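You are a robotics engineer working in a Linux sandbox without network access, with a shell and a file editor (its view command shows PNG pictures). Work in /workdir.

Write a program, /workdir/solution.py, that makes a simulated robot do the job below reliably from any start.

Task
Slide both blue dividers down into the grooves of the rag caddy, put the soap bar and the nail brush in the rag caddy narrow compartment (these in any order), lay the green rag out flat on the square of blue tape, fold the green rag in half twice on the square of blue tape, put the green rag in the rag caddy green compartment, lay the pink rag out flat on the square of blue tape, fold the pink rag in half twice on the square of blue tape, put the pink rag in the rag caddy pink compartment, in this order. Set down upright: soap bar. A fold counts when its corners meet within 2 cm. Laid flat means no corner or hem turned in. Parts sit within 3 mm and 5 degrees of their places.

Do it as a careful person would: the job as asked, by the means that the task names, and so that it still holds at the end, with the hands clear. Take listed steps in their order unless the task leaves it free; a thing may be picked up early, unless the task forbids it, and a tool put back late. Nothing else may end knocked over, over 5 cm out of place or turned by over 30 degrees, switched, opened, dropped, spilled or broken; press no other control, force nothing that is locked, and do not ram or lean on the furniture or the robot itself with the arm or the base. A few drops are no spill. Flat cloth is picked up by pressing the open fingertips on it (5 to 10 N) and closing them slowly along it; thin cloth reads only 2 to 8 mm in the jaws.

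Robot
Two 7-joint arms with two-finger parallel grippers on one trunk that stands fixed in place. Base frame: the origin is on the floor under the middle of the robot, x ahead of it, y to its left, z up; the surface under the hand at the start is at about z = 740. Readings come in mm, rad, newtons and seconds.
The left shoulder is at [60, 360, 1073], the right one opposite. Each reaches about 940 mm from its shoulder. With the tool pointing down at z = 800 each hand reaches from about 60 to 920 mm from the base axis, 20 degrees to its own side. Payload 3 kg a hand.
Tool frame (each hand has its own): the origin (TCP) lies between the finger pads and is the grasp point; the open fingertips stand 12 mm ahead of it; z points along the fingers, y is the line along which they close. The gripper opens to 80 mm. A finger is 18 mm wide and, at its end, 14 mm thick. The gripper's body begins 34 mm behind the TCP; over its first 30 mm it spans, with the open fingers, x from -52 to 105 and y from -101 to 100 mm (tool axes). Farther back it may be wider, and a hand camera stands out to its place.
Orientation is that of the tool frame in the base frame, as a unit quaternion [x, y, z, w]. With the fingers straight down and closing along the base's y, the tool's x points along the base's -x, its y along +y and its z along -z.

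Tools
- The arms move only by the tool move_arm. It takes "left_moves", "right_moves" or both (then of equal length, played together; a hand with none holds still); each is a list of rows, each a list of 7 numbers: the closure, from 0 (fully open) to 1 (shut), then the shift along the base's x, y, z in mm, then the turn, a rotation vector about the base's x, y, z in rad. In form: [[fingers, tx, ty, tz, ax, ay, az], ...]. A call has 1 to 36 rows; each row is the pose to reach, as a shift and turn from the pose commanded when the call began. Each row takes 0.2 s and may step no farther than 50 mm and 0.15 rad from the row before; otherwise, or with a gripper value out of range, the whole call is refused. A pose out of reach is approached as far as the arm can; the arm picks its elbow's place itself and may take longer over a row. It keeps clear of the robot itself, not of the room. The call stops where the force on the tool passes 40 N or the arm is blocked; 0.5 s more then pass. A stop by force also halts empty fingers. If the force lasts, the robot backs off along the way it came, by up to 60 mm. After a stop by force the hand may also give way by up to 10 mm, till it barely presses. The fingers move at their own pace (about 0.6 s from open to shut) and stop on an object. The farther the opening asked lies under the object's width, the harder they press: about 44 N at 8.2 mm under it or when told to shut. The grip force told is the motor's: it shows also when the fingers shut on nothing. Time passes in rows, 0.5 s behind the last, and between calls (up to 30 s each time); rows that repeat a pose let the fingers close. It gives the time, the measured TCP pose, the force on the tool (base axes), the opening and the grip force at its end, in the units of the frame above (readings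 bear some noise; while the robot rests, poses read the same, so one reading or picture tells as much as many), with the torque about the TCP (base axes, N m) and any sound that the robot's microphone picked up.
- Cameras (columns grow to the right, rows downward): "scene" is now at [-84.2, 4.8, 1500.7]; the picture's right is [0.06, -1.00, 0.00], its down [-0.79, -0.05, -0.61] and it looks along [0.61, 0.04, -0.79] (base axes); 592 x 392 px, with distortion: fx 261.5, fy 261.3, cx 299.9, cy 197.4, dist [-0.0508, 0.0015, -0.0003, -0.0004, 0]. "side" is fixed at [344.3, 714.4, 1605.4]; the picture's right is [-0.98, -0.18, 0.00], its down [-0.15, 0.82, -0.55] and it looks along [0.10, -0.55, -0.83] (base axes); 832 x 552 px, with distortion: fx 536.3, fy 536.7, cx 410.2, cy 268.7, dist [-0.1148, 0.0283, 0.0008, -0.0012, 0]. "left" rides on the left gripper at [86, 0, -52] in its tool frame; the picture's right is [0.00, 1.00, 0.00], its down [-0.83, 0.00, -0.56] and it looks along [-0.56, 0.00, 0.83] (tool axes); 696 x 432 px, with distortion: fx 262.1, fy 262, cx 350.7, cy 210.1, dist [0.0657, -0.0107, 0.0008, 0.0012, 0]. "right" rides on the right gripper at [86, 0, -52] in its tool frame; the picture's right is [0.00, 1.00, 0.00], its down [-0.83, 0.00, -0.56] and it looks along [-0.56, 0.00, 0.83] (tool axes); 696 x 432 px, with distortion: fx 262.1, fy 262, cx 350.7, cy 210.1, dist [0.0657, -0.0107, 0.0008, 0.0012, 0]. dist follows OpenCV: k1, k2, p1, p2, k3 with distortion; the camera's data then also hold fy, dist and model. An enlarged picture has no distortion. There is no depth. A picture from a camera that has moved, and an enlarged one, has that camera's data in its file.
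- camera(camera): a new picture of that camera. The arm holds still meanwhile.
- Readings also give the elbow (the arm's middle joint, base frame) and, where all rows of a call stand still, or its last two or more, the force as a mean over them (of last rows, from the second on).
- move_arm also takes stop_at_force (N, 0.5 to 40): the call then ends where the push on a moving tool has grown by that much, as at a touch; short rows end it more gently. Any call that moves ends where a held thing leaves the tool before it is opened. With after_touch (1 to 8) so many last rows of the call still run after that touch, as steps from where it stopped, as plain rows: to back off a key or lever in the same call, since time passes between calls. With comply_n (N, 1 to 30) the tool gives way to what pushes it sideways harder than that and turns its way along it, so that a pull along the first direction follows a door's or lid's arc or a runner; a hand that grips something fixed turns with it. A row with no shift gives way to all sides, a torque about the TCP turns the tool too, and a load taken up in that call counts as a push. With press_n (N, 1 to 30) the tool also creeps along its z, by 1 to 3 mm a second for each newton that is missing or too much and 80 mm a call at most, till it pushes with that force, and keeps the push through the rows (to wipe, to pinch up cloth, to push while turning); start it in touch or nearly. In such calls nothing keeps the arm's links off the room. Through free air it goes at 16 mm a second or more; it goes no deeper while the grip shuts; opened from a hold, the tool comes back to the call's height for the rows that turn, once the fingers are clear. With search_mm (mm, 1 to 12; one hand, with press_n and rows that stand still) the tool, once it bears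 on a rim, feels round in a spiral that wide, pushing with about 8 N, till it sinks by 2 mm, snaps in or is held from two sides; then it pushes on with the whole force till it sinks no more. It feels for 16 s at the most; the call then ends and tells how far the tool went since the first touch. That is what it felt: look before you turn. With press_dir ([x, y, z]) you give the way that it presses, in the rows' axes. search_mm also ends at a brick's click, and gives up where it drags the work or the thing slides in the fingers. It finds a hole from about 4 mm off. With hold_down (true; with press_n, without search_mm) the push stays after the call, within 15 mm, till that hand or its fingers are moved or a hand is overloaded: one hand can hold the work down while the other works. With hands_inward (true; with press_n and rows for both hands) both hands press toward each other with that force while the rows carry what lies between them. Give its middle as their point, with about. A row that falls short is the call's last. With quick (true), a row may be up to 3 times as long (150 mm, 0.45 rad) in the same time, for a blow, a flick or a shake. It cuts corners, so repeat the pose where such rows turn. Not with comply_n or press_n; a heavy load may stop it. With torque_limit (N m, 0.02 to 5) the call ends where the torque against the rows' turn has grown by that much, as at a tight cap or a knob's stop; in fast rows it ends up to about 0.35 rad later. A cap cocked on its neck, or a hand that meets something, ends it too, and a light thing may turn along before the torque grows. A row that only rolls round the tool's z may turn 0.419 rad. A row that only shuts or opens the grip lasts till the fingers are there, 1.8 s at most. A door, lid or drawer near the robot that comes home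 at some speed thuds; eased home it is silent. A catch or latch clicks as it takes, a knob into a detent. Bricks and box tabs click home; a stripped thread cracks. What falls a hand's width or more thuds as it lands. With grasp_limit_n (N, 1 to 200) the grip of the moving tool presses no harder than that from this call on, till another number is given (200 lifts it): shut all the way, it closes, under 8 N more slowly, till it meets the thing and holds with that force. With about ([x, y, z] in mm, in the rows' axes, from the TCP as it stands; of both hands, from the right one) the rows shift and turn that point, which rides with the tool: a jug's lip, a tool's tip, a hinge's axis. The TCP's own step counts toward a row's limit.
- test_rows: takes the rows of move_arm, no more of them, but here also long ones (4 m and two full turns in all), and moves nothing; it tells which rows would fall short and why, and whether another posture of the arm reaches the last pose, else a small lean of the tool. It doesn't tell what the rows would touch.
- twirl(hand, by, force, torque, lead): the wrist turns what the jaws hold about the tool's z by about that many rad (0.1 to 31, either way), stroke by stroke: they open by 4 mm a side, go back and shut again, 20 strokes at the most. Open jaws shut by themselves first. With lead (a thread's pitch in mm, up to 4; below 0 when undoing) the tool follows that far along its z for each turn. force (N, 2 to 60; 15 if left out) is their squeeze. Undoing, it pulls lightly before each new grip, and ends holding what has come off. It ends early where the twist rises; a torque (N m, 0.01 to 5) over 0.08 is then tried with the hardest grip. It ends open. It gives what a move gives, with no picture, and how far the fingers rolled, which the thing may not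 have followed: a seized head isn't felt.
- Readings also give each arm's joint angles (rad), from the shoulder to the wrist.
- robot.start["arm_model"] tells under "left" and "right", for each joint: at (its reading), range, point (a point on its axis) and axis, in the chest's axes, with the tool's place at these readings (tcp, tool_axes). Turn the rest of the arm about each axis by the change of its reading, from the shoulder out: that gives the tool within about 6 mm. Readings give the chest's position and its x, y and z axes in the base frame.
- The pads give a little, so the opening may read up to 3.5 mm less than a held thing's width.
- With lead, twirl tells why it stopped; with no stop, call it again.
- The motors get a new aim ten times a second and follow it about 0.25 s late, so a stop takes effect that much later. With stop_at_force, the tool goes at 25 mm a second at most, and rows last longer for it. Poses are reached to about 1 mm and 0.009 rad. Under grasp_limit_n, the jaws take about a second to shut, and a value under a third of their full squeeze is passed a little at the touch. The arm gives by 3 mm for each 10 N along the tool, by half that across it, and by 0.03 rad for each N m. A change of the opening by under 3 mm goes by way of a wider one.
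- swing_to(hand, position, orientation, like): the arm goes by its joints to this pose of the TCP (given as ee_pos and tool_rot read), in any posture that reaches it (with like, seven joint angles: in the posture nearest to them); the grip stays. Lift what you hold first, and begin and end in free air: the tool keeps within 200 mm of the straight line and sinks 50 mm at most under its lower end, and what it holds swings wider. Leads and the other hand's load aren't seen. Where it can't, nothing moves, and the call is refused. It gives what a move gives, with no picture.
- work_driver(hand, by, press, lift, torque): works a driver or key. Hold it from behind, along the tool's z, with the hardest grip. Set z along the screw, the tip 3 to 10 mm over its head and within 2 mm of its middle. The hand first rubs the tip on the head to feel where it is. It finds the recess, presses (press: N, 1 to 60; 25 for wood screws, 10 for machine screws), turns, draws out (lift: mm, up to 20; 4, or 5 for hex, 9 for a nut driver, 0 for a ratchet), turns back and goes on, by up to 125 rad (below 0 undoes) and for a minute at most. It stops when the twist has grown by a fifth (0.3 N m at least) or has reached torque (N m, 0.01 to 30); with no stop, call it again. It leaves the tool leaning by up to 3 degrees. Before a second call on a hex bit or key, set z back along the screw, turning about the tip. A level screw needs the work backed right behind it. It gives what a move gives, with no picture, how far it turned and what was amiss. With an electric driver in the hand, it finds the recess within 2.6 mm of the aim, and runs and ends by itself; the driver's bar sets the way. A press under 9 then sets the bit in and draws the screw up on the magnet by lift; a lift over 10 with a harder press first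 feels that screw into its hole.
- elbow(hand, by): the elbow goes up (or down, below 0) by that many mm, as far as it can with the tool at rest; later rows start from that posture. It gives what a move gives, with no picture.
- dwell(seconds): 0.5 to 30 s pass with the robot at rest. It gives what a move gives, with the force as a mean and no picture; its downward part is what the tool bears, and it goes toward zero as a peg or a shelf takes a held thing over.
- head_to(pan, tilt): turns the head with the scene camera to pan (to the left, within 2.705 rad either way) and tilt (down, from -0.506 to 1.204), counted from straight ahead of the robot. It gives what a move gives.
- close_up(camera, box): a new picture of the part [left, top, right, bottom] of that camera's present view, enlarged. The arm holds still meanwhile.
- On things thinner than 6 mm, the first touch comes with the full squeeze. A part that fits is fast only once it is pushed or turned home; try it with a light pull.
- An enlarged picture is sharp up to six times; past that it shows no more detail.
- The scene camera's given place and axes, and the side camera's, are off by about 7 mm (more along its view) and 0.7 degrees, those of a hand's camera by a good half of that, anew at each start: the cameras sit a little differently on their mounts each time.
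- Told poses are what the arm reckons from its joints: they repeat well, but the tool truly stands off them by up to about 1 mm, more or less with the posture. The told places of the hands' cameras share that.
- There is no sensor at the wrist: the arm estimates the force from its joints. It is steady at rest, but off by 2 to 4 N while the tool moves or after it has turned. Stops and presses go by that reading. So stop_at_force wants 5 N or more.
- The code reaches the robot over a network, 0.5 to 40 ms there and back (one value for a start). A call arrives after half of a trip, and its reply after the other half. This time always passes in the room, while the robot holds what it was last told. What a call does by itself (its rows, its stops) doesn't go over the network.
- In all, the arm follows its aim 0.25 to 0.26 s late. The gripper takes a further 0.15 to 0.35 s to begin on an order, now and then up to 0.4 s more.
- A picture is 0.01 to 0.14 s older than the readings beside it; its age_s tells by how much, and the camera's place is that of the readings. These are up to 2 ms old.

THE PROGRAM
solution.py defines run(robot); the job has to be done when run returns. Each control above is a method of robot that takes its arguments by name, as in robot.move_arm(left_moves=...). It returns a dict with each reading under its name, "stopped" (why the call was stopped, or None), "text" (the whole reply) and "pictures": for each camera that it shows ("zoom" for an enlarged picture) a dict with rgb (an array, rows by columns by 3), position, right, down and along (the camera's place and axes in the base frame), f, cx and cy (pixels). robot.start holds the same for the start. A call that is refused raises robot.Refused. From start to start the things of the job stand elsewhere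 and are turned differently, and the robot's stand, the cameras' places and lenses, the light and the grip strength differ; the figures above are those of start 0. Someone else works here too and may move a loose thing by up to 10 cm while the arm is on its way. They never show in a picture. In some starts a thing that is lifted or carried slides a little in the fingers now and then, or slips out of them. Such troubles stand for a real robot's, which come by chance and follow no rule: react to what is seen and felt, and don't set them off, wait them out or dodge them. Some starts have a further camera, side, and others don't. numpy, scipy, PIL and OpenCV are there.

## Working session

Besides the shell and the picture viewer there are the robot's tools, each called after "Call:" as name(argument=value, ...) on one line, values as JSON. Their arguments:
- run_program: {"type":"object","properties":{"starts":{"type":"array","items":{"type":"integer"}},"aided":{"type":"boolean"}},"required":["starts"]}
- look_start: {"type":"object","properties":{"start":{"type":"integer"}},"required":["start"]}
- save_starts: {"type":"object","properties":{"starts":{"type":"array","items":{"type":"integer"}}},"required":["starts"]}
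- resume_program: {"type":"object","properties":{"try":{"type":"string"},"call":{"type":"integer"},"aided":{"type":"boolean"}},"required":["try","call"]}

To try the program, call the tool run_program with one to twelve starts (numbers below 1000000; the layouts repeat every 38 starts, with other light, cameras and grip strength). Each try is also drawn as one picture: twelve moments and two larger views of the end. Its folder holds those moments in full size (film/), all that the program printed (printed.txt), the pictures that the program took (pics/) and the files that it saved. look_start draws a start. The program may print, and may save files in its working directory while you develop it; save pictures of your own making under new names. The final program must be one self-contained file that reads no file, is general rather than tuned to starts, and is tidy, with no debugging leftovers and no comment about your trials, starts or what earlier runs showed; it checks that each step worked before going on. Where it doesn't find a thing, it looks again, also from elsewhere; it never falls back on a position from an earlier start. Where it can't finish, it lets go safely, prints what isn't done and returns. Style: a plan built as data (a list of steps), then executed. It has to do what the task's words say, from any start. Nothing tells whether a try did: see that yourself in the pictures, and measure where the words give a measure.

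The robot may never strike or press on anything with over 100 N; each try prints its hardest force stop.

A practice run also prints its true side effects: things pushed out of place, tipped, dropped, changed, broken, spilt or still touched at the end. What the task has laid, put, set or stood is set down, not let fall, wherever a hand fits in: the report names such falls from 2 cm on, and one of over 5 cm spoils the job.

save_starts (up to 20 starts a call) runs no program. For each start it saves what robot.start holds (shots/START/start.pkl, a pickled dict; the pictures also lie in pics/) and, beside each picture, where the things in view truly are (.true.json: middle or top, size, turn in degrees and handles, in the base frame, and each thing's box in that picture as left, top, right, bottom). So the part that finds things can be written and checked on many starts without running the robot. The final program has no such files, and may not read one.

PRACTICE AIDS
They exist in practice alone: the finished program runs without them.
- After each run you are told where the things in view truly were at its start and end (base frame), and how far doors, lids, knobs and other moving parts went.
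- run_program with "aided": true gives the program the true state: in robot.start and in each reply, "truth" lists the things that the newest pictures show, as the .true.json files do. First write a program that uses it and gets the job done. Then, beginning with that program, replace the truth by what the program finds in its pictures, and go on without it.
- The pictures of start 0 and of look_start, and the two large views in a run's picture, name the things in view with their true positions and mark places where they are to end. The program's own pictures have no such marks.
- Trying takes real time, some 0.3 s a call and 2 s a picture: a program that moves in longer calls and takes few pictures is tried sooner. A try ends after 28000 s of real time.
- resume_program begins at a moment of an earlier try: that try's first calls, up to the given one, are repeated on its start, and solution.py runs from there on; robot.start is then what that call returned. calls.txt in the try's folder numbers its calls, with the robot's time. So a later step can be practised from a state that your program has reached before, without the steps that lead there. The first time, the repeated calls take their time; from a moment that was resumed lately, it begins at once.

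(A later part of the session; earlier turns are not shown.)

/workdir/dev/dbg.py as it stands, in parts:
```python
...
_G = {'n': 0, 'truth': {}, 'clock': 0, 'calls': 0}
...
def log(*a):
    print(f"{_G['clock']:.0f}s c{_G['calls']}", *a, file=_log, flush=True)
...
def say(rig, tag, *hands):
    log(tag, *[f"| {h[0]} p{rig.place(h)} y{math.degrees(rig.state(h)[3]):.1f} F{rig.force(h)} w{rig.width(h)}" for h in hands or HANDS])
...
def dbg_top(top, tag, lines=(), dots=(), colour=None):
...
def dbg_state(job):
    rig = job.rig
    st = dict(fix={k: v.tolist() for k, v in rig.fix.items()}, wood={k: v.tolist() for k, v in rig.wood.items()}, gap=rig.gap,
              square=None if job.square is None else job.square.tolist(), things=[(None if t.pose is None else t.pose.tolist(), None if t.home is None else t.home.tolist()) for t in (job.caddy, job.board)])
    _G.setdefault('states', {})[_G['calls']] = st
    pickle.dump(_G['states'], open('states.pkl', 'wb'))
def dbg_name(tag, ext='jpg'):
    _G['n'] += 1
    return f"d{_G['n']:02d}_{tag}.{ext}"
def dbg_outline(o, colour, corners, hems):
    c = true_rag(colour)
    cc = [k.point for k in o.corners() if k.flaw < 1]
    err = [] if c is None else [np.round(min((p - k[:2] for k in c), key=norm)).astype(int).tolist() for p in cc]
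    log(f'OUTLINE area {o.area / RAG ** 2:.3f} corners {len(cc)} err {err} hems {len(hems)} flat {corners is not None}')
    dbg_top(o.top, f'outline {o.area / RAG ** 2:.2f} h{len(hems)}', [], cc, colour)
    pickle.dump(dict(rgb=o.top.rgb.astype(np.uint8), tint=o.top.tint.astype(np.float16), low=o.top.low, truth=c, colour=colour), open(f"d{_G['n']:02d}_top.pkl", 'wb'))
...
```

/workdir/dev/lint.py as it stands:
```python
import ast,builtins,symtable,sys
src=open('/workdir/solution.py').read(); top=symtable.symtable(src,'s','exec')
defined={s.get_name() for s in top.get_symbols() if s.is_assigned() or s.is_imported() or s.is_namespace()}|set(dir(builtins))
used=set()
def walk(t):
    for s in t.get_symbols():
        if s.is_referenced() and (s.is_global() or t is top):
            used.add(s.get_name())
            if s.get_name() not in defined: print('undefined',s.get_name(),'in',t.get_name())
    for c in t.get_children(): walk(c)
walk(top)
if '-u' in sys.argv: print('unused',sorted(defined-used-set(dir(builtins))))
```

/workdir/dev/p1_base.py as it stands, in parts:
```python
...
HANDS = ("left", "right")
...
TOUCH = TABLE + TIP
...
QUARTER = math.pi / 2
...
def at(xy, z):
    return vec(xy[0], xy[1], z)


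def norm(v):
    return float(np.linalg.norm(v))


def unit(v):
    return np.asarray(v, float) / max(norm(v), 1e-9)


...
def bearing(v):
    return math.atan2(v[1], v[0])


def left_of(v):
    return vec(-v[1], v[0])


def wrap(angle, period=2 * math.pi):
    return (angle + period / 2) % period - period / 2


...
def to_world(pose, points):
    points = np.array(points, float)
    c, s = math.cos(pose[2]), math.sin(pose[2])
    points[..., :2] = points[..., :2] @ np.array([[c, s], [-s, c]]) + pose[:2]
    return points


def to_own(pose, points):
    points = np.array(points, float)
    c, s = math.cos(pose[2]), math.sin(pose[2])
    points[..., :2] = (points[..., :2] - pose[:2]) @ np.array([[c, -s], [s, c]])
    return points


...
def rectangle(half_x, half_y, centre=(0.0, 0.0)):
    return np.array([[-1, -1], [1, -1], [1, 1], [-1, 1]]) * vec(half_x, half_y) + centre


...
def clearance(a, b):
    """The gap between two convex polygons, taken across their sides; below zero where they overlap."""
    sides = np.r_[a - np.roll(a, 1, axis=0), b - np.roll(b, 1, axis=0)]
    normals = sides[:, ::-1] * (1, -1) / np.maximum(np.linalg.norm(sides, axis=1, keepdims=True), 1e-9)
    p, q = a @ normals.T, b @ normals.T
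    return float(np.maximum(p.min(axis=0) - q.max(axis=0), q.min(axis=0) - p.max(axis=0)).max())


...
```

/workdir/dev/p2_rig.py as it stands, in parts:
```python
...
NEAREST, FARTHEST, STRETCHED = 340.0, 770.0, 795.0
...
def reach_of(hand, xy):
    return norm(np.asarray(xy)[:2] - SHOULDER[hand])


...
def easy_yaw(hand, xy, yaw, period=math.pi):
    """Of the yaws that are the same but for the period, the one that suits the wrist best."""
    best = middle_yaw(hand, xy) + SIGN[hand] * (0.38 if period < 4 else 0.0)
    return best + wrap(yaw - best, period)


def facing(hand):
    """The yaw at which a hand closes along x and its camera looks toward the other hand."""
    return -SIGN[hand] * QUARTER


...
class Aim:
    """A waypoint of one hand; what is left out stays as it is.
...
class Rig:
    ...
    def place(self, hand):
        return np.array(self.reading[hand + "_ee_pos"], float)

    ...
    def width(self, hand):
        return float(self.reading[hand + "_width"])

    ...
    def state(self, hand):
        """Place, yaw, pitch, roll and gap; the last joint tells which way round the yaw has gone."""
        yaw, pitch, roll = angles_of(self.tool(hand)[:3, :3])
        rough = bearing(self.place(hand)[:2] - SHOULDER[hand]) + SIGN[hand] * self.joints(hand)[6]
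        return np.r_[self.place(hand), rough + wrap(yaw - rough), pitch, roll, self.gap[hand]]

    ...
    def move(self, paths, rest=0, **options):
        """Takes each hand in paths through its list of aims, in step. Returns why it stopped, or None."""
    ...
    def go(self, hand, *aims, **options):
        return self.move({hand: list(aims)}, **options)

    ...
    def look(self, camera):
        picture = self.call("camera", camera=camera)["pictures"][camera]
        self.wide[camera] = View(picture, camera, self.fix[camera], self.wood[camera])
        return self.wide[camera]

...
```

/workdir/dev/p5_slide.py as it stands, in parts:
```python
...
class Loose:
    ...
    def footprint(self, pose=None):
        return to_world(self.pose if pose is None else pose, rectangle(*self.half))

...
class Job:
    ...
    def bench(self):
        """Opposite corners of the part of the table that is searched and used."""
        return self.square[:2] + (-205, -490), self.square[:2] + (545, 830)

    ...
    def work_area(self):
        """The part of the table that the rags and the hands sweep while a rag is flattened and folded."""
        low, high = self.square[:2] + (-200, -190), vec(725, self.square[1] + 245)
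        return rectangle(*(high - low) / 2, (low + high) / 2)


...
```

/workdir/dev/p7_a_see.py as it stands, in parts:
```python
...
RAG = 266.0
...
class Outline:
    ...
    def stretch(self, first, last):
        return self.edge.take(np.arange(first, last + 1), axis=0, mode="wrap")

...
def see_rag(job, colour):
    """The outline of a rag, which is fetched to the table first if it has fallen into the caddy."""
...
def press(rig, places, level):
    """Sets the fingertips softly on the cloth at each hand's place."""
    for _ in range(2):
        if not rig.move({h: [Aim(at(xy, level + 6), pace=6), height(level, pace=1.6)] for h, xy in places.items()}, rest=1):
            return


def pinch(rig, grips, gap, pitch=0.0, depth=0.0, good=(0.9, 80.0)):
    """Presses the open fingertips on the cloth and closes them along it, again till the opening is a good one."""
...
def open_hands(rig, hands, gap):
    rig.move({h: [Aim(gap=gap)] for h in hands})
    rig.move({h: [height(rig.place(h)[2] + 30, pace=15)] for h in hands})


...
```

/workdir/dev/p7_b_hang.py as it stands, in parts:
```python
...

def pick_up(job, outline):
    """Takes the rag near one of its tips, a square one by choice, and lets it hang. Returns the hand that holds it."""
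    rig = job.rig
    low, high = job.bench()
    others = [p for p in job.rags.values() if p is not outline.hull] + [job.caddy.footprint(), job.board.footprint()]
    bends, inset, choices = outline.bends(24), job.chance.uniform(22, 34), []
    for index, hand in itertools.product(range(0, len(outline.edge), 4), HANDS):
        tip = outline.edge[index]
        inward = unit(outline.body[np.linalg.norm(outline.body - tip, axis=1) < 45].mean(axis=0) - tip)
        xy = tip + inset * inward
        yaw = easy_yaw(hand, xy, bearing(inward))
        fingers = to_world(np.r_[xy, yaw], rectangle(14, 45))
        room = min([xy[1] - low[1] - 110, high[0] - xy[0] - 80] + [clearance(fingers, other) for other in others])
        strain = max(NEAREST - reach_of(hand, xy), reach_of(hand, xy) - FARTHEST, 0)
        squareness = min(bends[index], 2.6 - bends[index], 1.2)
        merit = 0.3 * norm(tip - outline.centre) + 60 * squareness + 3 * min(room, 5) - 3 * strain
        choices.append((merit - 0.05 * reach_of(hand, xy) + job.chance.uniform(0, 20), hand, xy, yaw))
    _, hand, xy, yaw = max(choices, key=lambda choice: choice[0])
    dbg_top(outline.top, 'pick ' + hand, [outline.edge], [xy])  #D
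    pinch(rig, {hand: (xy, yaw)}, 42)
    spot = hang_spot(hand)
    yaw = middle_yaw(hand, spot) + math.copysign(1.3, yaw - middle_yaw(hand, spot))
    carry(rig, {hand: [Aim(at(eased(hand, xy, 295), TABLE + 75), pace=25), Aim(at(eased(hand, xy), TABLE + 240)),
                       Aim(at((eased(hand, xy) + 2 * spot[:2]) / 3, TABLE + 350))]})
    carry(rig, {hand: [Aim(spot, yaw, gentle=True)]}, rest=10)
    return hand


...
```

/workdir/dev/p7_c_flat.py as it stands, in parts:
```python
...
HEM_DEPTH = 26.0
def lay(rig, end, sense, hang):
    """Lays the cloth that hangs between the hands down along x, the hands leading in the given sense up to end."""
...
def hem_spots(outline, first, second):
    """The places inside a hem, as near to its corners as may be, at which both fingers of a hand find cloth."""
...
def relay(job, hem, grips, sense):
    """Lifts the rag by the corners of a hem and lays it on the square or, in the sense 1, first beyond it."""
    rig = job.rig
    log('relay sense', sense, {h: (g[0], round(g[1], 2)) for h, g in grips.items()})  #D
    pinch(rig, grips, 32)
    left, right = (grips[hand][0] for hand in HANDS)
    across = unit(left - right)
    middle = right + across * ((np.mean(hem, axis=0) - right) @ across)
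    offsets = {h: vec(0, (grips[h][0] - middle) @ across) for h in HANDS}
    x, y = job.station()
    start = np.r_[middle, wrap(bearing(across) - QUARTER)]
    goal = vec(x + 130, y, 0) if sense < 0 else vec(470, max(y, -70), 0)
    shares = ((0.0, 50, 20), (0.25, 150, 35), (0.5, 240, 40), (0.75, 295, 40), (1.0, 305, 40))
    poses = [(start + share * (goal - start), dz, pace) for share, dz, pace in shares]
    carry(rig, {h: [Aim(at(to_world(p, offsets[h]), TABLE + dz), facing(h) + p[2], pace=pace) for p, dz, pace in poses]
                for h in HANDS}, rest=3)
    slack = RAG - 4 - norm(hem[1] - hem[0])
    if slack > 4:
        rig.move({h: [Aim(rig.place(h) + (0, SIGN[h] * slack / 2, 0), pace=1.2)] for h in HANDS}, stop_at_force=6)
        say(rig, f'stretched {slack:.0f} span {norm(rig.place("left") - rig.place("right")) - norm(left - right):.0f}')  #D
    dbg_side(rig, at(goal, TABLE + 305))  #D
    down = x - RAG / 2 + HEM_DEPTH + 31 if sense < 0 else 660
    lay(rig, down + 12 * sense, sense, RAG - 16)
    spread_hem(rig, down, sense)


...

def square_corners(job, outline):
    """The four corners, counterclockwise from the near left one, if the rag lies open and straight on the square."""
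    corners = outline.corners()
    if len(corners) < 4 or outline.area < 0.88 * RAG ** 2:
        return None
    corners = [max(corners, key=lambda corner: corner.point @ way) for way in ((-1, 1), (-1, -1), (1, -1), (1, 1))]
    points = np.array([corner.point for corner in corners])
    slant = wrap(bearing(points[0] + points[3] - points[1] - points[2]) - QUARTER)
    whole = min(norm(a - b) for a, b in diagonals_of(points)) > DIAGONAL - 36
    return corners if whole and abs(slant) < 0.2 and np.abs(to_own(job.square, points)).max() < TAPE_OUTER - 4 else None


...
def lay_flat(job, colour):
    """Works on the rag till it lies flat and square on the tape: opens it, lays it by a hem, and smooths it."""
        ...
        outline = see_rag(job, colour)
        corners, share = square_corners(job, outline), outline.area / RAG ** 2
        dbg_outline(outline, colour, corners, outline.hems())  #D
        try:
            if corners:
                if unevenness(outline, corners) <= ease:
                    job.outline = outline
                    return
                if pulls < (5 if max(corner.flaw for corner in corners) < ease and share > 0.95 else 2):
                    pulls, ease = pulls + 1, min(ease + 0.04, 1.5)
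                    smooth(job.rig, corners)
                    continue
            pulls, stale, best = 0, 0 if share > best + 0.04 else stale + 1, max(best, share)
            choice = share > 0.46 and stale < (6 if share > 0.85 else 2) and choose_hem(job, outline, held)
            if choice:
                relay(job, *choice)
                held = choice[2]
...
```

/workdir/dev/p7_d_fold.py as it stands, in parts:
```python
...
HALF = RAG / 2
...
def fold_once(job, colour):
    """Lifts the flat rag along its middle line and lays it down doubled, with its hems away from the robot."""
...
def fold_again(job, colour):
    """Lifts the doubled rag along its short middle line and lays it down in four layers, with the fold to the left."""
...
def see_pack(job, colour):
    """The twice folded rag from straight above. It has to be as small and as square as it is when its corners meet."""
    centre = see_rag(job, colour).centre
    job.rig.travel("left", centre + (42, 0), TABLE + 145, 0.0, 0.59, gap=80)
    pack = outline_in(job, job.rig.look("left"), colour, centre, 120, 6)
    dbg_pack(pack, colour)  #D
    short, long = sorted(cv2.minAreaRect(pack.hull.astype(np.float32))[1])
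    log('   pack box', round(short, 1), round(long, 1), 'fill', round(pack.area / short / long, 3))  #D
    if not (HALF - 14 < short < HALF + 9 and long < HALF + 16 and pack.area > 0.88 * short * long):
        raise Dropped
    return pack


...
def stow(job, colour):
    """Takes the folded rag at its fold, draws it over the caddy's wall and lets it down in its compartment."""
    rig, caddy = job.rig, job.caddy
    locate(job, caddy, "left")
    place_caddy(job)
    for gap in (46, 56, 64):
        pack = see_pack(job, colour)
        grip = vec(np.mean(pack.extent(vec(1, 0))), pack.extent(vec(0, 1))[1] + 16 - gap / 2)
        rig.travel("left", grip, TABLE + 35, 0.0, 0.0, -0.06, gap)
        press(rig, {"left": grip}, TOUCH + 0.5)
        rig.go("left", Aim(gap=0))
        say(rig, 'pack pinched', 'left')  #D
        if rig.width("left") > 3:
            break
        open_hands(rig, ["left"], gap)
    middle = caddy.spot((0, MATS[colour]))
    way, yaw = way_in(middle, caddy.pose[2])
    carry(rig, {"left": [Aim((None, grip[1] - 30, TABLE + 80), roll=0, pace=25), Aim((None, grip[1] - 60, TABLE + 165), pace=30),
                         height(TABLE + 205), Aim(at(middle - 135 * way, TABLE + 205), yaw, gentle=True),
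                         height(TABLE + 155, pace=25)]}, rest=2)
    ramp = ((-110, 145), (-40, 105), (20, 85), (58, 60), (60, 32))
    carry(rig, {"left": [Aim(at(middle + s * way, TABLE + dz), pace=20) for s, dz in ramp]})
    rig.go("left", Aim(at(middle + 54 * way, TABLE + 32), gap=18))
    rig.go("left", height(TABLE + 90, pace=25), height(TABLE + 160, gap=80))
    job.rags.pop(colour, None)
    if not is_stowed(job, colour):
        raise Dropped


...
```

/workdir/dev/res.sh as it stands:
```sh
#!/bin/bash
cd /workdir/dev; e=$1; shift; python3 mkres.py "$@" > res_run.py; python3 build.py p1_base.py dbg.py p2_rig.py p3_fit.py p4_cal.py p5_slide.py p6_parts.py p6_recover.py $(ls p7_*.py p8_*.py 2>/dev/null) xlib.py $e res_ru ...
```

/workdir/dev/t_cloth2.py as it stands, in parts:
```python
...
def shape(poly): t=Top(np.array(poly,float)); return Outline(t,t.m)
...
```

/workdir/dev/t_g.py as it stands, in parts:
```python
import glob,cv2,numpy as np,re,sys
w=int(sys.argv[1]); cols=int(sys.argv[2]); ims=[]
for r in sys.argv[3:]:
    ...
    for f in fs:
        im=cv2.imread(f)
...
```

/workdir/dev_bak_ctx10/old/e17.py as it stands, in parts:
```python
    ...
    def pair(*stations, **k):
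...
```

```bash
cd /workdir/dev; python3 - <<'EOF'
import re
s=open('p7_c_flat.py').read()
old=s[s.index("    down = x - RAG / 2 + HEM_DEPTH + 31"):s.index("def square_corners")]
new='''    down = x - RAG / 2 + 48 if sense < 0 else 668
    lay(rig, down - 22 * sense, sense, RAG - 16)
    spread_hem(rig, down, sense)


def spread_hem(rig, down, sense):
    """Sets the held hem down backward, so that its flap is not tucked under, draws the rag taut and opens the pinch out."""
    rig.move({h: [Aim((down - 34 * sense, None, TOUCH + 8), pace=6), Aim((down, None, None), pace=7)] for h in HANDS})
    dbg_hand(rig, 'left', 'drawn')  #D
    press(rig, {h: rig.place(h)[:2] for h in HANDS}, TOUCH)
    rig.move({h: [Aim((down + 16 * sense, None, None), gap=32, rows=4), Aim((down + 23 * sense, None, None), pace=4)]
              for h in HANDS}, rest=1)
    open_hands(rig, HANDS, 32)


'''
s=s.replace(old,new)
s=s.replace("pulls < (5 if max(corner.flaw for corner in corners) < ease and share > 0.95 else 2)","pulls < (6 if max(corner.flaw for corner in corners) < ease + 0.3 and share > 0.92 else 2)")
open('p7_c_flat.py','w').write(s)
s=open('p7_b_hang.py').read()
old=s[s.index("def pick_up"):s.index("    dbg_top(outline.top, 'pick '")]
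new='''def tip_grips(outline, inset):
    """Places to pinch along the outline, each with its merit and the way across which the fingers close.

    A rag that is drawn out long lies doubled along that line, so it is taken at a hem far off the line, by its top layer."""
    a, b = max(itertools.combinations(outline.hull, 2), key=lambda pair: norm(pair[0] - pair[1]))
    bends = outline.bends(24)
    for index in range(0, len(outline.edge), 3):
        tip, squareness = outline.edge[index], min(bends[index], 2.6 - bends[index], 1.2)
        if norm(a - b) > RAG + 40:
            way = unit(np.subtract(*outline.stretch(index + 4, index + 22)[[-1, 0]]))
            yield abs((tip - a) @ left_of(unit(b - a))) + 40 * squareness, tip + inset * way + 29 * left_of(way), way
        else:
            way = unit(outline.body[np.linalg.norm(outline.body - tip, axis=1) < 45].mean(axis=0) - tip)
            yield 0.3 * norm(tip - outline.centre) + 60 * squareness, tip + inset * way, way


def pick_up(job, outline):
    """Takes the rag near one of its tips, a square one by choice, and lets it hang. Returns the hand that holds it."""
    rig = job.rig
    low, high = job.bench()
    others = [p for p in job.rags.values() if p is not outline.hull] + [job.caddy.footprint(), job.board.footprint()]
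    choices = []
    for (merit, xy, way), hand in itertools.product(tip_grips(outline, job.chance.uniform(22, 34)), HANDS):
        yaw = easy_yaw(hand, xy, bearing(way))
        fingers = to_world(np.r_[xy, yaw], rectangle(14, 45))
        room = min([xy[1] - low[1] - 110, high[0] - xy[0] - 80] + [clearance(fingers, other) for other in others])
        strain = max(NEAREST - reach_of(hand, xy), reach_of(hand, xy) - FARTHEST, 0)
        merit += 3 * min(room, 5) - 3 * strain - 0.05 * reach_of(hand, xy)
        choices.append((merit + job.chance.uniform(0, 20), hand, xy, yaw))
    _, hand, xy, yaw = max(choices, key=lambda choice: choice[0])
'''
s=s.replace(old,new).replace("pinch(rig, {hand: (xy, yaw)}, 42)","pinch(rig, {hand: (xy, yaw)}, 40)")
open('p7_b_hang.py','w').write(s)
s=open('p7_d_fold.py').read()
s=s.replace("HALF - 14 < short < HALF + 9 and long < HALF + 16 and pack.area > 0.88 * short * long","HALF - 14 < short < HALF + 17 and long < HALF + 23 and pack.area > 0.85 * short * long")
s=s.replace("""        rig.go("left", Aim(gap=0))
        say(rig, 'pack pinched', 'left')  #D
""","""        dbg_hand(rig, 'left', 'pack pressed')  #D
        rig.go("left", Aim(gap=0))
        say(rig, 'pack pinched', 'left'); dbg_hand(rig, 'left', 'pack pinched', colour)  #D
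""")
s=s.replace("""    ramp = ((-110, 145),""","""    dbg_hand(rig, 'left', 'pack hung', colour)  #D
    ramp = ((-110, 145),""")
s=s.replace("""    rig.go("left", Aim(at(middle + 54""","""    dbg_hand(rig, 'left', 'pack down', colour)  #D
    rig.go("left", Aim(at(middle + 54""")
open('p7_d_fold.py','w').write(s)
open('dbg.py','a').write('''def dbg_hand(rig, hand, tag, colour=None):
    if not _G.get('shots'): return
    v = rig.look(hand)
    im = np.ascontiguousarray(v.rgb[..., ::-1].astype(np.uint8)); cv2.putText(im, tag, (4, im.shape[0] - 8), 0, 0.9, (0, 255, 255), 2)
    cv2.imwrite(dbg_name('shot'), im)
    t = _G['truth'].get(str(colour) + ' rag')
    if t: log('  ', tag, to_own(rig.state(hand)[[0, 1, 3]], np.array(t['own_corners'])).round().astype(int).tolist(), 'w', rig.width(hand), 'z', rig.place(hand)[2])
''')
EOF
cat > x2.py <<'EOF'
def exp(job, tag):
    colour = 'green'; _G['shots'] = 1
    for sense in (-1, -1):
        job.rags[colour] = job.work_area(); outline = see_rag(job, colour); dbg_outline(outline, colour, None, [])
        corners = [max(outline.corners(), key=lambda corner: corner.point @ way) for way in ((-1, 1), (-1, -1), (1, -1), (1, 1))]
        first, second = (corners[0], corners[1]) if sense < 0 else (corners[2], corners[3])
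        slant = wrap(bearing(sense * (second.point - first.point)) - QUARTER)
        grips = {h: (xy, facing(h) + slant) for h, xy in zip(HANDS, hem_spots(outline, first, second)[::-sense])}
        relay(job, (first.point, second.point), grips, sense)
    job.rags[colour] = job.work_area()
    lay_flat(job, colour)
    fold_once(job, colour)
    try: fold_again(job, colour)
    except Dropped: log('Dropped')
    dbg_state(job)
    stow(job, colour)
EOF
./res.sh x2.py 036:2:158; python3 lint.py | head
```

```text
3235 lines
```

Call:
resume_program(try="036_start2", call=158, aided=true)

```text
start 2: the program ran to its end; ended at 1585 s after 625 calls; force stops 10, the hardest at 40 N; side effects: none; picture: runs/102_start2/film.png
truly, at the start (base frame, mm): rag caddy middle [420.0, 228.0, 760.0], turned 179.0 degrees; divider middle [660.0, -221.0, 769.0], turned 40.0 degrees; divider middle [631.0, -188.0, 769.0], turned 40.0 degrees; soap bar middle [747.0, -119.0, 764.0], turned 130.0 degrees; rag caddy narrow compartment top [417.0, 54.0, 746.0], turned 179.0 degrees; nail brush middle [796.0, -77.0, 764.0], turned 130.0 degrees; green rag middle [353.0, -435.0, 758.0], its own corners [[291.0, -530.0, 741.0], [336.0, -447.0, 741.0], [355.0, -308.0, 741.0], [341.0, -489.0, 771.0]], 27% lying open; square of blue tape top [440.0, -140.0, 740.0], turned -90.0 degrees; rag caddy green compartment top [422.0, 337.0, 746.0], turned 179.0 degrees; pink rag middle [575.0, -434.0, 759.0], its own corners [[623.0, -445.0, 741.0], [584.0, -342.0, 750.0], [528.0, -341.0, 741.0], [549.0, -554.0, 741.0]], 34% lying open; rag caddy pink compartment top [419.0, 163.0, 746.0], turned 179.0 degrees; divider board middle [695.0, -163.0, 750.0], turned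 40.0 degrees
truly, at the end (base frame, mm): rag caddy middle [459.0, 327.0, 760.0], turned 179.0 degrees; divider middle [799.0, -360.0, 769.0], turned 41.0 degrees; divider middle [771.0, -327.0, 769.0], turned 41.0 degrees; soap bar middle [887.0, -258.0, 764.0], turned 131.0 degrees; rag caddy narrow compartment top [457.0, 154.0, 746.0], turned 179.0 degrees; nail brush middle [935.0, -216.0, 764.0], turned 131.0 degrees; green rag middle [430.0, -74.0, 748.0], its own corners [[451.0, -143.0, 741.0], [464.0, -130.0, 741.0], [498.0, -152.0, 741.0], [478.0, -140.0, 741.0]], 28% lying open; square of blue tape top [440.0, -140.0, 740.0], turned -90.0 degrees; rag caddy green compartment top [460.0, 436.0, 746.0], turned 179.0 degrees; pink rag middle [575.0, -434.0, 759.0], its own corners [[623.0, -445.0, 741.0], [584.0, -342.0, 750.0], [528.0, -341.0, 741.0], [549.0, -554.0, 741.0]], 34% lying open; rag caddy pink compartment top [458.0, 263.0, 746.0], turned 179.0 degrees; divider board middle [835.0, -302.0, 750.0], turned 41.0 degrees
CRASH
```

```bash
cd /workdir/runs; for r in 102; do grep -vE "TEXT|corner err|pressed \||strays" ${r}_*/log.txt | cut -c1-200; done; cd ../dev; python3 t_g.py 300 6 102
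```

```text
0s c2       TRUE green [[574, 9, 742], [307, 9, 741], [309, -256, 741], [573, -256, 746]] sides [267, 265, 264, 265] open 1.0 top 746.0
0s c2 OUTLINE area 0.999 corners 4 err [[1, 0], [4, 0], [-1, 1], [-1, 0]] hems 0 flat False
0s c2 relay sense -1 {'left': (array([332.9,  -8. ]), -1.56), 'right': (array([ 335.9, -239. ]), 1.58)}
323s c5    STOP in row 1 (right hand): the force on the tool passed its limit at 40
323s c6 pinched | l p[333.5  -9.2 754.3] y-89.0 F[ 0.1 -0.3  2.8] w2.9 | r p[ 336.4 -239.4  754. ] y90.8 F[ 1.3 -1.4  3.2] w2.9
348s c20       TRUE green [[581, 6, 742], [316, 8, 741], [316, -257, 741], [580, -257, 746]] sides [265, 265, 264, 263] open 1.0 top 747.0
348s c20 OUTLINE area 1.001 corners 4 err [[1, 0], [6, -1], [0, 1], [0, 1]] hems 0 flat False
348s c20 relay sense -1 {'left': (array([341.9,  -9.2]), -1.57), 'right': (array([ 342.9, -241.1]), 1.57)}
360s c23 pinched | l p[342.3  -9.5 754. ] y-90.0 F[1.4 0.5 5.2] w2.7 | r p[ 343.  -240.6  753.8] y90.3 F[ 1.  -0.8  4. ] w2.3
381s c36 survey score 0.86 doubt 1.27 rag caddy (93, 118, 0.81) [-1.2 -0.7  0.4] [-4.1 -1.2  1. ]
381s c37 survey score 0.76 doubt 0.90 divider board (40, 90, 1.79) [-0.3  1.6 -0.4] [-15.1   7.8   3. ]
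381s c38       TRUE green [[526, 42, 742], [307, 0, 741], [318, -259, 741], [578, -216, 747]] sides [223, 259, 264, 263] open 0.91 top 765.0
381s c38 OUTLINE area 0.914 corners 4 err [[1, 0], [7, -1], [-2, 0], [-3, 1]] hems 4 flat False
381s c38 relay sense -1 {'left': (array([332.8, -14.6]), -1.51), 'right': (array([ 343.9, -239.4]), 1.63)}
393s c41    STOP in row 1 (right hand): the force on the tool passed its limit at 40
394s c42 pinched | l p[333.2 -15.  754.5] y-87.1 F[ 1.1 -0.3  2.6] w3.4 | r p[ 343.8 -239.   754. ] y93.6 F[ 2.8 -2.6  3. ] w2.5
408s c49    STOP in row 6 (right hand): the force on the tool passed its limit at 40
411s c51    STOP in row 2 (right hand): the force on the tool passed its limit at 40
421s c55       TRUE green [[552, 40, 742], [333, 3, 741], [339, -255, 741], [589, -220, 747]] sides [222, 258, 253, 263] open 0.89 top 765.0
421s c55 OUTLINE area 0.886 corners 4 err [[0, -1], [6, -1], [-3, 0], [-1, 3]] hems 3 flat False
421s c55 relay sense 1 {'left': (array([526.5,  17.9]), -1.4), 'right': (array([ 565.3, -208.3]), 1.74)}
430s c58 pinched | l p[527.3  17.  754.1] y-80.4 F[ 0.6 -1.3  4. ] w2.3 | r p[ 565.9 -207.5  753.9] y100.1 F[0.1 0.9 3.5] w0.0
440s c61 pinched | r p[ 565.4 -208.2  754. ] y100.2 F[ 0.1 -1.2  3.5] w2.7
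461s c73       TRUE green [[716, 63, 741], [456, 53, 741], [468, -212, 741], [653, -192, 741]] sides [260, 265, 186, 263] open 0.9 top 756.0
461s c73 OUTLINE area 0.918 corners 4 err [[1, 1], [44, -8], [-1, 1], [1, 2]] hems 4 flat False
461s c73 relay sense -1 {'left': (array([482. ,  37.8]), -1.53), 'right': (array([ 493.9, -193.3]), 1.62)}
469s c76 pinched | l p[482.4  37.1 754.4] y-87.2 F[-1.6 -0.7  4.2] w2.5 | r p[ 494.3 -193.4  754.1] y92.8 F[ 1.  -0.8  5.2] w2.5
492s c89       TRUE green [[583, -1, 741], [320, 5, 741], [318, -259, 741], [566, -251, 741]] sides [263, 264, 248, 251] open 1.0 top 747.0
492s c89 OUTLINE area 0.986 corners 4 err [[0, 0], [17, 0], [-1, 0], [1, 1]] hems 4 flat True
492s c89 diagonals 367.0 369.1 measures [0.9 1.4 2.3 0.5 1.3 0.4]
505s c95       TRUE green [[582, -1, 741], [319, 6, 741], [320, -259, 741], [569, -253, 741]] sides [263, 265, 249, 252] open 0.99 top 746.0
505s c95 OUTLINE area 0.988 corners 3 err [[1, 0], [-2, 0], [0, 1]] hems 4 flat True
505s c95 diagonals 365.7 369.5 measures [1.3 1.5 2.1 0.4 1.5 0.7]
520s c102       TRUE green [[584, 3, 741], [320, 5, 741], [318, -262, 741], [568, -251, 741]] sides [264, 267, 250, 255] open 0.98 top 746.0
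520s c102 OUTLINE area 0.999 corners 4 err [[0, 1], [17, -4], [-2, 0], [0, 1]] hems 4 flat True
520s c102 diagonals 372.1 374.0 measures [1.  1.  1.2 0.  0.6 0.4]
533s c108       TRUE green [[584, 2, 741], [319, 6, 741], [318, -262, 741], [569, -252, 741]] sides [265, 268, 251, 254] open 0.99 top 746.0
533s c108 OUTLINE area 1.001 corners 4 err [[0, 0], [17, -3], [-2, 0], [0, 1]] hems 4 flat True
533s c108 diagonals 373.1 374.1 measures [ 1.   1.   1.2 -0.   0.4  0.2]
540s c111    STOP in row 2 (right hand): the force on the tool passed its limit at 40
546s c114       TRUE green [[584, 2, 741], [319, 6, 741], [317, -262, 741], [569, -252, 741]] sides [265, 268, 252, 254] open 0.99 top 746.0
546s c114 OUTLINE area 1.003 corners 4 err [[0, 0], [16, -4], [-1, 0], [0, 0]] hems 4 flat True
546s c114 diagonals 373.2 374.5 measures [ 1.   1.   1.2 -0.1  0.4  0.2]
558s c120       TRUE green [[584, 2, 741], [319, 5, 741], [318, -262, 741], [570, -252, 741]] sides [265, 267, 252, 254] open 0.99 top 746.0
558s c120 OUTLINE area 1.002 corners 3 err [[0, 0], [-2, 1], [0, 1]] hems 4 flat True
558s c120 diagonals 368.0 373.8 measures [ 1.1  1.5  1.8 -0.1  1.2  1.1]
572s c126       TRUE green [[585, 0, 741], [321, 4, 741], [321, -262, 741], [572, -254, 741]] sides [264, 266, 251, 254] open 0.99 top 746.0
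572s c126 OUTLINE area 0.993 corners 3 err [[0, 0], [-2, 0], [0, 1]] hems 4 flat True
572s c126 diagonals 369.8 370.3 measures [1.1 1.5 1.9 0.2 0.9 0.1]
572s c126 relay sense -1 {'left': (array([565.2, -25.9]), -3.16), 'right': (array([337.1, -22.5]), -0.02)}
586s c129 pinched | l p[565.2 -26.8 754.1] y-181.3 F[-2.3  0.7  3.6] w2.9 | r p[337.8 -23.  753.9] y-1.0 F[ 4.5 -3.3  5.5] w2.5
611s c143       TRUE green [[316, 8, 741], [305, -253, 741], [525, -295, 741], [561, -49, 741]] sides [261, 224, 249, 252] open 0.92 top 766.0
611s c143 OUTLINE area 0.916 corners 3 err [[3, 1], [7, 14], [0, -1]] hems 4 flat False
611s c143 relay sense 1 {'left': (array([547.7, -48. ]), -1.72), 'right': (array([ 505.6, -274.1]), 1.42)}
623s c146 pinched | l p[548.8 -48.5 754.4] y-98.9 F[-0.2  0.5  5.2] w3.0 | r p[ 506.9 -273.7  754.1] y81.0 F[ 4.  -0.6  3.9] w2.1
645s c158       TRUE green [[453, 59, 741], [452, -205, 741], [704, -206, 742], [701, 45, 741]] sides [264, 252, 251, 248] open 0.98 top 751.0
645s c158 OUTLINE area 0.974 corners 3 err [[1, -1], [1, -1], [-2, 0]] hems 4 flat False
645s c158 relay sense -1 {'left': (array([478.7,  41.6]), -1.56), 'right': (array([ 478.9, -189.2]), 1.58)}
657s c161 pinched | l p[480.1  41.5 754. ] y-89.5 F[ 0.5 -0.9  4.4] w2.9 | r p[ 479.9 -188.7  753.9] y90.7 F[-0.5 -0.8  4. ] w2.5
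678s c173       TRUE green [[317, 7, 741], [309, -254, 741], [521, -293, 741], [556, -46, 741]] sides [261, 216, 249, 245] open 0.89 top 765.0
678s c173 OUTLINE area 0.884 corners 3 err [[2, -2], [8, 12], [-1, -1]] hems 3 flat False
678s c173 relay sense 1 {'left': (array([543.3, -47.2]), -1.73), 'right': (array([ 500.7, -274.8]), 1.41)}
691s c176 pinched | l p[544.  -47.5 754.5] y-99.2 F[0.5 0.5 6.8] w3.4 | r p[ 501.1 -274.2  753.9] y81.1 F[ 3.  -1.8  5. ] w2.5
714s c189       TRUE green [[455, 63, 741], [452, -202, 741], [715, -204, 741], [702, 49, 741]] sides [265, 263, 253, 247] open 0.98 top 747.0
714s c189 OUTLINE area 0.991 corners 3 err [[2, 0], [2, 1], [-2, -1]] hems 4 flat False
714s c189 relay sense -1 {'left': (array([479.9,  44.7]), -1.57), 'right': (array([ 478.9, -185.5]), 1.57)}
726s c192 pinched | l p[480.4  44.4 754.2] y-89.9 F[-1.4 -2.   4.6] w2.7 | r p[ 479.2 -184.7  753.9] y90.4 F[ 3.  -0.7  5. ] w3.0
748s c204       TRUE green [[317, 8, 741], [308, -253, 741], [523, -299, 741], [561, -49, 741]] sides [261, 220, 253, 251] open 0.91 top 766.0
748s c204 OUTLINE area 0.906 corners 3 err [[2, 2], [6, 14], [0, -1]] hems 3 flat False
748s c204 relay sense 1 {'left': (array([548.3, -50.3]), -1.73), 'right': (array([ 502.7, -275.6]), 1.41)}
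760s c207 pinched | l p[549.1 -51.4 754.5] y-99.0 F[-2.3  0.4  5. ] w2.9 | r p[ 503.8 -275.7  753.9] y80.6 F[3.9 0.  4.8] w2.5
781s c219       TRUE green [[452, 60, 741], [453, -204, 741], [715, -204, 741], [699, 48, 741]] sides [264, 262, 253, 247] open 0.99 top 748.0
781s c219 OUTLINE area 0.992 corners 4 err [[0, -1], [0, 0], [5, 15], [-1, -1]] hems 4 flat False
792s c222 pinched | r p[ 486.2 -173.1  753.7] y1.4 F[ 2.4 -3.6  1.7] w2.7
818s c238 SCAN length 304 tip [ 42.9  43.  995.9] miss 25.2 true [ 35.6  34.4 997.8] [26.1 14.4  1. ] corner drops [ 26 201 239 302]
828s c245 TOOK left w 1.9 miss [2.9 0.2] off [-0.3 -0.3  0.1] corners at [ 20 108 117 272]
859s c263 SCAN length 313 tip [ 54.7   3.2 987.3] miss 9.4 true [ 50.9   3.1 984.3] [ 4.9 16.4  4. ] corner drops [  4 186 246 317]
869s c270 TOOK right w 1.9 miss [-3.6 -1.7] off [-0.4  0.3  0. ] corners at [ 28  77 138 305]
900s c288 SCAN length 308 tip [ 51.5   3.3 991.6] miss 4.3 true [ 43.7   0.8 994.3] [2.1 5.4 3. ] corner drops [  5 185 238 307]
900s c288    bite above 56 offsets [54, 76]
909s c295 TOOK left w 1.9 miss [-0.1 -1.5] off [0.2 0.5 0.6] corners at [ 54  73 103 258]
928s c305       TRUE green [[611, -52, 743], [710, -257, 766], [498, -123, 744], [648, 83, 751]] sides [229, 252, 255, 140] open 0.71 top 769.0
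928s c305 OUTLINE area 0.781 corners 4 err [[1, 0], [29, -9], [102, -54], [5, 10]] hems 2 flat False
928s c305 relay sense -1 {'left': (array([658.5,  69.6]), -2.19), 'right': (array([ 529.1, -123.8]), 0.95)}
937s c308 pinched | l p[659.2  69.  754.5] y-125.7 F[-1.4 -0.6  4.4] w2.5 | r p[ 530.  -123.6  754. ] y54.5 F[ 1.2 -0.3  4.8] w2.5
960s c322       TRUE green [[583, 3, 745], [577, -261, 748], [317, -260, 741], [328, -5, 746]] sides [264, 260, 255, 255] open 0.98 top 748.0
960s c322 OUTLINE area 0.998 corners 3 err [[1, 0], [7, -3], [0, 1]] hems 4 flat True
960s c322 diagonals 370.1 374.4 measures [1.3 1.4 1.7 0.1 0.9 0.8]
974s c328       TRUE green [[582, 4, 745], [578, -261, 749], [317, -260, 741], [328, -3, 747]] sides [265, 261, 257, 254] open 1.0 top 749.0
974s c328 OUTLINE area 1.006 corners 3 err [[0, 1], [7, -2], [1, 1]] hems 4 flat True
974s c328 diagonals 373.0 374.6 measures [ 1.1  1.5  1.7 -0.2  0.4  0.3]
986s c334       TRUE green [[581, 4, 745], [577, -260, 749], [315, -258, 741], [326, -1, 747]] sides [264, 262, 257, 255] open 1.0 top 749.0
986s c334 OUTLINE area 1.006 corners 3 err [[0, 0], [7, -2], [-1, 2]] hems 4 flat True
986s c334 diagonals 373.7 374.1 measures [ 1.2  1.4  1.5 -0.2  0.3  0.1]
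1002s c342       TRUE green [[581, 6, 745], [577, -260, 749], [313, -258, 741], [326, -1, 747]] sides [266, 264, 257, 255] open 1.0 top 749.0
1002s c342 OUTLINE area 1.008 corners 3 err [[0, 1], [6, -3], [1, 1]] hems 4 flat True
1002s c342 diagonals 373.9 377.2 measures [ 1.2  1.4  1.5 -0.3  0.3  0.6]
1016s c348       TRUE green [[581, 5, 745], [577, -261, 749], [314, -258, 741], [327, -2, 747]] sides [266, 263, 256, 254] open 1.0 top 749.0
1016s c348 OUTLINE area 1.007 corners 3 err [[0, 1], [7, -2], [0, 1]] hems 4 flat True
1016s c348 diagonals 373.9 375.1 measures [ 1.3  1.3  1.6 -0.2  0.3  0.2]
1030s c354       TRUE green [[582, 5, 745], [578, -261, 749], [315, -257, 741], [327, -1, 747]] sides [266, 263, 256, 255] open 1.0 top 749.0
1030s c354 OUTLINE area 1.004 corners 3 err [[0, 1], [7, -3], [1, 1]] hems 4 flat True
1030s c354 diagonals 374.6 375.5 measures [ 1.3  1.3  1.6 -0.1  0.2  0.2]
1045s c361       TRUE green [[583, 5, 745], [577, -261, 749], [314, -257, 741], [328, -1, 747]] sides [266, 263, 256, 255] open 1.0 top 749.0
1045s c361 OUTLINE area 1.006 corners 3 err [[0, 1], [8, -3], [1, 1]] hems 4 flat True
1045s c361 diagonals 375.2 376.1 measures [ 1.3  1.4  1.6 -0.2  0.1  0.2]
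1045s c361 relay sense 1 {'left': (array([557. , -10.9]), -1.56), 'right': (array([ 556.9, -246.7]), 1.58)}
1057s c364 pinched | l p[557.3 -10.9 754.2] y-89.8 F[-1.1 -1.   4.3] w2.9 | r p[ 557.8 -246.   754.1] y90.8 F[ 1.5 -1.1  6. ] w2.5
1080s c376       TRUE green [[716, 62, 741], [715, -203, 745], [451, -203, 741], [462, 54, 747]] sides [265, 264, 257, 254] open 0.98 top 747.0
1080s c376 OUTLINE area 1.004 corners 3 err [[0, 1], [1, 1], [-2, 2]] hems 4 flat False
1080s c376 relay sense -1 {'left': (array([476.6,  35. ]), -1.57), 'right': (array([ 476.9, -183.8]), 1.57)}
1092s c379 pinched | l p[476.6  34.  753.8] y-90.1 F[0.9 2.3 9. ] w2.3 | r p[ 477.5 -183.   754. ] y90.2 F[1.9 1.  4.4] w3.0
1097s c381    STOP in row 4 (left hand): the force on the tool changed by as much as w
1097s c381 stretched 8 span 4 | l p[ 579.3  -14.2 1043. ] y-89.7 F[ 0.3 -5.2 -0.4] w2.3 | r p[ 579.2 -236.5 1042.5] y89.8 F[-1.4  3.7 -2. ] w2.9
1117s c393       TRUE green [[583, 6, 741], [570, -261, 744], [319, -252, 741], [330, 3, 747]] sides [267, 251, 255, 253] open 0.98 top 750.0
1117s c393 OUTLINE area 0.983 corners 3 err [[0, 2], [1, 1], [0, 0]] hems 4 flat True
1117s c393 diagonals 363.0 368.3 measures [1.3 1.4 2.  0.6 1.9 1. ]
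1132s c400       TRUE green [[581, 3, 741], [572, -263, 744], [313, -249, 741], [328, 6, 747]] sides [266, 259, 256, 253] open 0.99 top 748.0
1132s c400 OUTLINE area 0.989 corners 3 err [[-1, 2], [1, 1], [-1, 1]] hems 4 flat True
1132s c400 diagonals 367.2 369.5 measures [1.6 1.4 2.  0.4 1.3 0.4]
1139s c403    STOP in row 1 (right hand): the force on the tool passed its limit at 40
1145s c406       TRUE green [[581, 3, 741], [572, -263, 744], [311, -249, 741], [328, 6, 747]] sides [266, 261, 256, 253] open 0.99 top 747.0
1145s c406 OUTLINE area 0.990 corners 3 err [[-1, 2], [1, 1], [0, 0]] hems 4 flat True
1145s c406 diagonals 368.9 369.4 measures [1.5 1.4 2.  0.3 1.  0.1]
1152s c409    STOP in row 1 (right hand): the force on the tool passed its limit at 40
1160s c413       TRUE green [[581, 3, 741], [572, -263, 744], [310, -249, 741], [328, 6, 747]] sides [266, 262, 256, 253] open 0.99 top 747.0
1160s c413 OUTLINE area 0.990 corners 3 err [[0, 2], [1, 1], [0, 0]] hems 4 flat True
1160s c413 diagonals 368.7 369.5 measures [1.4 1.3 1.9 0.3 1.1 0.2]
1175s c421       TRUE green [[583, 4, 741], [571, -263, 744], [308, -251, 741], [329, 5, 747]] sides [267, 263, 257, 254] open 1.0 top 747.0
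1175s c421 OUTLINE area 1.000 corners 3 err [[0, 2], [2, 1], [-2, 0]] hems 4 flat True
1175s c421 diagonals 368.5 372.5 measures [1.3 1.5 2.2 0.  1.1 0.7]
1188s c427       TRUE green [[580, 6, 741], [570, -260, 744], [309, -247, 741], [327, 9, 747]] sides [266, 261, 257, 253] open 1.0 top 747.0
1188s c427 OUTLINE area 0.992 corners 3 err [[-1, 1], [1, 0], [-2, 0]] hems 4 flat True
1188s c427 diagonals 369.2 369.2 measures [1.4 1.4 1.7 0.3 1.  0. ]
1195s c430    STOP in row 1 (right hand): the force on the tool passed its limit at 40
1201s c433       TRUE green [[581, 6, 741], [570, -260, 744], [307, -246, 741], [327, 9, 747]] sides [266, 263, 256, 254] open 1.0 top 747.0
1201s c433 OUTLINE area 0.995 corners 3 err [[0, 1], [1, 0], [-2, 1]] hems 4 flat True
1201s c433 diagonals 369.4 370.9 measures [1.4 1.4 1.8 0.2 1.  0.3]
1201s c433 relay sense 1 {'left': (array([553.,  -9.]), -1.6), 'right': (array([ 546. , -241.4]), 1.54)}
1210s c436 pinched | l p[553.9  -9.6 754.1] y-92.3 F[ 1.4 -2.   2.9] w2.3 | r p[ 546.6 -241.   754. ] y88.6 F[-1.9 -0.8  4.9] w2.5
1231s c448       TRUE green [[716, 63, 741], [715, -204, 744], [452, -200, 741], [463, 56, 747]] sides [267, 263, 256, 253] open 0.98 top 747.0
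1231s c448 OUTLINE area 1.000 corners 3 err [[-1, 1], [2, 1], [-3, 1]] hems 4 flat False
1231s c448 relay sense -1 {'left': (array([477.1,  37. ]), -1.58), 'right': (array([ 477.9, -182.5]), 1.56)}
1243s c451 pinched | l p[478.1  36.1 754. ] y-90.8 F[ 3.5 -1.9  2.8] w2.9 | r p[ 479.2 -182.6  754. ] y89.8 F[-0.1  1.9  4. ] w2.5
1248s c453    STOP in row 4 (left hand): the force on the tool changed by as much as w
1248s c453 stretched 9 span 4 | l p[ 579.1  -13.8 1043.3] y-89.8 F[-0.2 -2.7 -0.6] w2.9 | r p[ 579.2 -237.1 1043.1] y89.8 F[-0.4 -0.7 -1.5] w2.5
1266s c464       TRUE green [[524, 49, 741], [574, -213, 744], [315, -251, 741], [311, 1, 753]] sides [267, 262, 252, 219] open 0.91 top 763.0
1266s c464 OUTLINE area 0.913 corners 3 err [[1, -1], [2, 1], [-3, -1]] hems 3 flat False
1266s c464 relay sense 1 {'left': (array([500.2,  26.3]), -1.36), 'right': (array([ 546.8, -200.6]), 1.78)}
1279s c467 pinched | l p[501.   25.5 754.1] y-78.0 F[1.8 0.4 4.6] w2.9 | r p[ 547.5 -199.9  753.9] y101.8 F[ 1.2 -2.   4.7] w2.9
1302s c480       TRUE green [[716, 64, 741], [715, -204, 744], [452, -197, 741], [465, 57, 747]] sides [268, 263, 254, 251] open 0.99 top 747.0
1302s c480 OUTLINE area 0.994 corners 3 err [[1, 1], [1, 1], [-3, 0]] hems 4 flat False
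1302s c480 relay sense -1 {'left': (array([480.6,  37.7]), -1.58), 'right': (array([ 478.9, -178.9]), 1.56)}
1314s c483 pinched | l p[481.2  37.3 754.1] y-91.0 F[0.3 0.  6.6] w2.9 | r p[ 479.9 -178.2  754. ] y89.2 F[-0.5 -1.5  2.2] w2.9
1319s c485 stretched 11 span 8 | l p[ 579.   -13.3 1043.4] y-90.2 F[ 1.1 -5.2 -0.3] w2.9 | r p[ 579.9 -237.4 1043. ] y90.3 F[ 1.3  4.4 -0.1] w2.9
1338s c496       TRUE green [[559, -17, 741], [524, -282, 744], [314, -254, 743], [323, 1, 751]] sides [267, 212, 255, 237] open 0.87 top 757.0
1338s c496 OUTLINE area 0.866 corners 3 err [[1, -5], [2, 0], [-1, 0]] hems 3 flat False
1350s c499 pinched | l p[528.2 -42.1 754.1] y-9.1 F[1.8 1.7 7.4] w2.9
1376s c515 SCAN length 323 tip [  0.1 -52.7 976.7] miss 7.2 true [ -2.1 -54.4 973.3] [9.4 6.  2. ] corner drops [ 17 200 241 327]
1386s c522 TOOK right w 1.9 miss [-8.2  0.4] off [0.  0.2 0.2] corners at [ 28  76 149 295]
1416s c540 SCAN length 337 tip [ -0.7  45.4 963.2] miss 33.9 true [ 18.2  56.9 964.8] [61.9 16.6  6. ] corner drops [  9 198 240 336]
1416s c540    bite above 56 offsets [26, 41]
1430s c548 TOOK left w 1.7 miss [6.  1.9] off [-0.1  0.1  0.2] corners at [ 57  82  89 274]
1448s c557       TRUE green [[634, 105, 741], [755, -20, 748], [685, -257, 751], [484, -102, 749]] sides [174, 247, 254, 256] open 0.77 top 770.0
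1448s c557 OUTLINE area 0.791 corners 5 err [[8, -2], [41, 28], [7, 0], [-32, 57], [-1, 1]] hems 3 flat False
1448s c557 relay sense -1 {'left': (array([643.4,  77.6]), -2.18), 'right': (array([ 504.9, -103.6]), 0.96)}
1457s c560 pinched | l p[644.   77.5 754.3] y-124.8 F[3.3 1.8 4.8] w2.5 | r p[ 506.  -102.3  753.8] y54.9 F[ 0.3 -2.1  8.6] w2.5
1479s c572       TRUE green [[318, 5, 741], [583, -8, 750], [579, -265, 743], [328, -250, 746]] sides [265, 257, 251, 255] open 0.98 top 751.0
1479s c572 OUTLINE area 0.992 corners 3 err [[3, 2], [8, 2], [1, -1]] hems 4 flat True
1479s c572 diagonals 364.3 374.9 measures [1.4 1.4 2.  0.3 1.7 1.9]
1486s c574    STOP in row 8 (right hand): the force on the tool passed its limit at 40
1488s c575    STOP in row 6 (right hand): the force on the tool passed its limit at 40
1495s c579       TRUE green [[318, 3, 741], [584, -4, 746], [577, -268, 741], [323, -253, 746]] sides [266, 264, 254, 256] open 1.0 top 747.0
1495s c579 OUTLINE area 1.010 corners 4 err [[-2, -14], [2, 3], [3, 2], [-1, 0]] hems 4 flat True
1495s c579 diagonals 374.3 375.2 measures [ 0.9  1.   1.2 -0.3  0.3  0.2]
1506s c586 gathered | l p[452.9 -19.2 753.9] y-90.6 F[-0.3  0.1  9.6] w13.1 | r p[ 450.8 -247.3  753.9] y89.6 F[-3.2 -1.1  9.6] w12.9
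1508s c588 clamped | l p[452.3 -18.1 754.4] y-90.5 F[-0.6 -0.3  3.5] w2.3 | r p[ 450.4 -247.2  754.4] y89.5 F[-0.8 -0.5 -0.2] w2.3
1522s c594    strip box 137.0 271.8 0.502
1522s c594 FOLD1 miss [ 18.1 -11.8   4. ] [ 9.  -3.9 11. ] corners [[-23, -121, 1], [-5, -133, 5], [-13, 134, 1], [-4, 131, 12]] top 756.0
1522s c594    strip slant -0.012 x [-130.8    0.9] y 262.3 area 0.502
1534s c598 gathered | l p[ 393.1 -125.8  756.3] y-0.2 F[ 3.3  0.1 11.1] w15.8 | r p[ 483.7 -126.8  756.9] y179.0 F[-1.9  0.2 14. ] w15.2
1545s c603 gathered | l p[ 392.2 -126.3  756.5] y-0.3 F[ 1.7  2.6 14.7] w16.0 | r p[ 483.8 -126.2  757.2] y179.1 F[-0.4  0.8 16.1] w16.5
1552s c605 clamped | l p[ 391.8 -125.2  757.3] y-0.4 F[3.1 0.  3.9] w3.2 | r p[ 482.6 -127.   757.5] y179.0 F[-2.9  0.   4.1] w8.6
1552s c606    pinched [[-1, 103, 11], [-8, 105, 1], [-18, -95, 1], [-2, -105, 6]]
1556s c608    hung [[-18, 30, 26], [-28, 21, 19], [-21, -18, 31], [-4, -40, 32]]
1562s c612    laid [[-42, 39, 1], [-55, 26, 1], [-28, 29, 1], [-8, 17, 1]]
1575s c618 FOLD2 green spread 47.9 [[-64, 10, 1], [-51, 23, 1], [-17, 1, 1], [-37, 13, 1]] top 779.0 open 0.28
1575s c618    pack 168.7 149.8 area 0.278
1575s c618    pack box 153.4 166.0 fill 0.774
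1575s c618 Dropped
1578s c620 recheck doubt 0.64 rag caddy (296, 296, 0.27) [ 0.2 -0.   0.3]
1585s c625 FOLD2 green spread 47.9 [[-64, 10, 1], [-51, 23, 1], [-17, 1, 1], [-37, 13, 1]] top 779.0 open 0.28
1585s c625    pack 168.7 149.8 area 0.279
1585s c625    pack box 153.5 166.2 fill 0.773
1585s c625 Traceback (most recent call last):
  File "solution.py", line 3231, in run
    try: exp(job, tag)
         ~~~^^^^^^^^^^
  File "solution.py", line 3218, in exp
    stow(job, colour)
    ~~~~^^^^^^^^^^^^^
  File "solution.py", line 2703, in stow
    pack = see_pack(job, colour)
  File "solution.py", line 2682, in see_pack
    raise Dropped
<run_path>.Dropped

1585s c625 done
```

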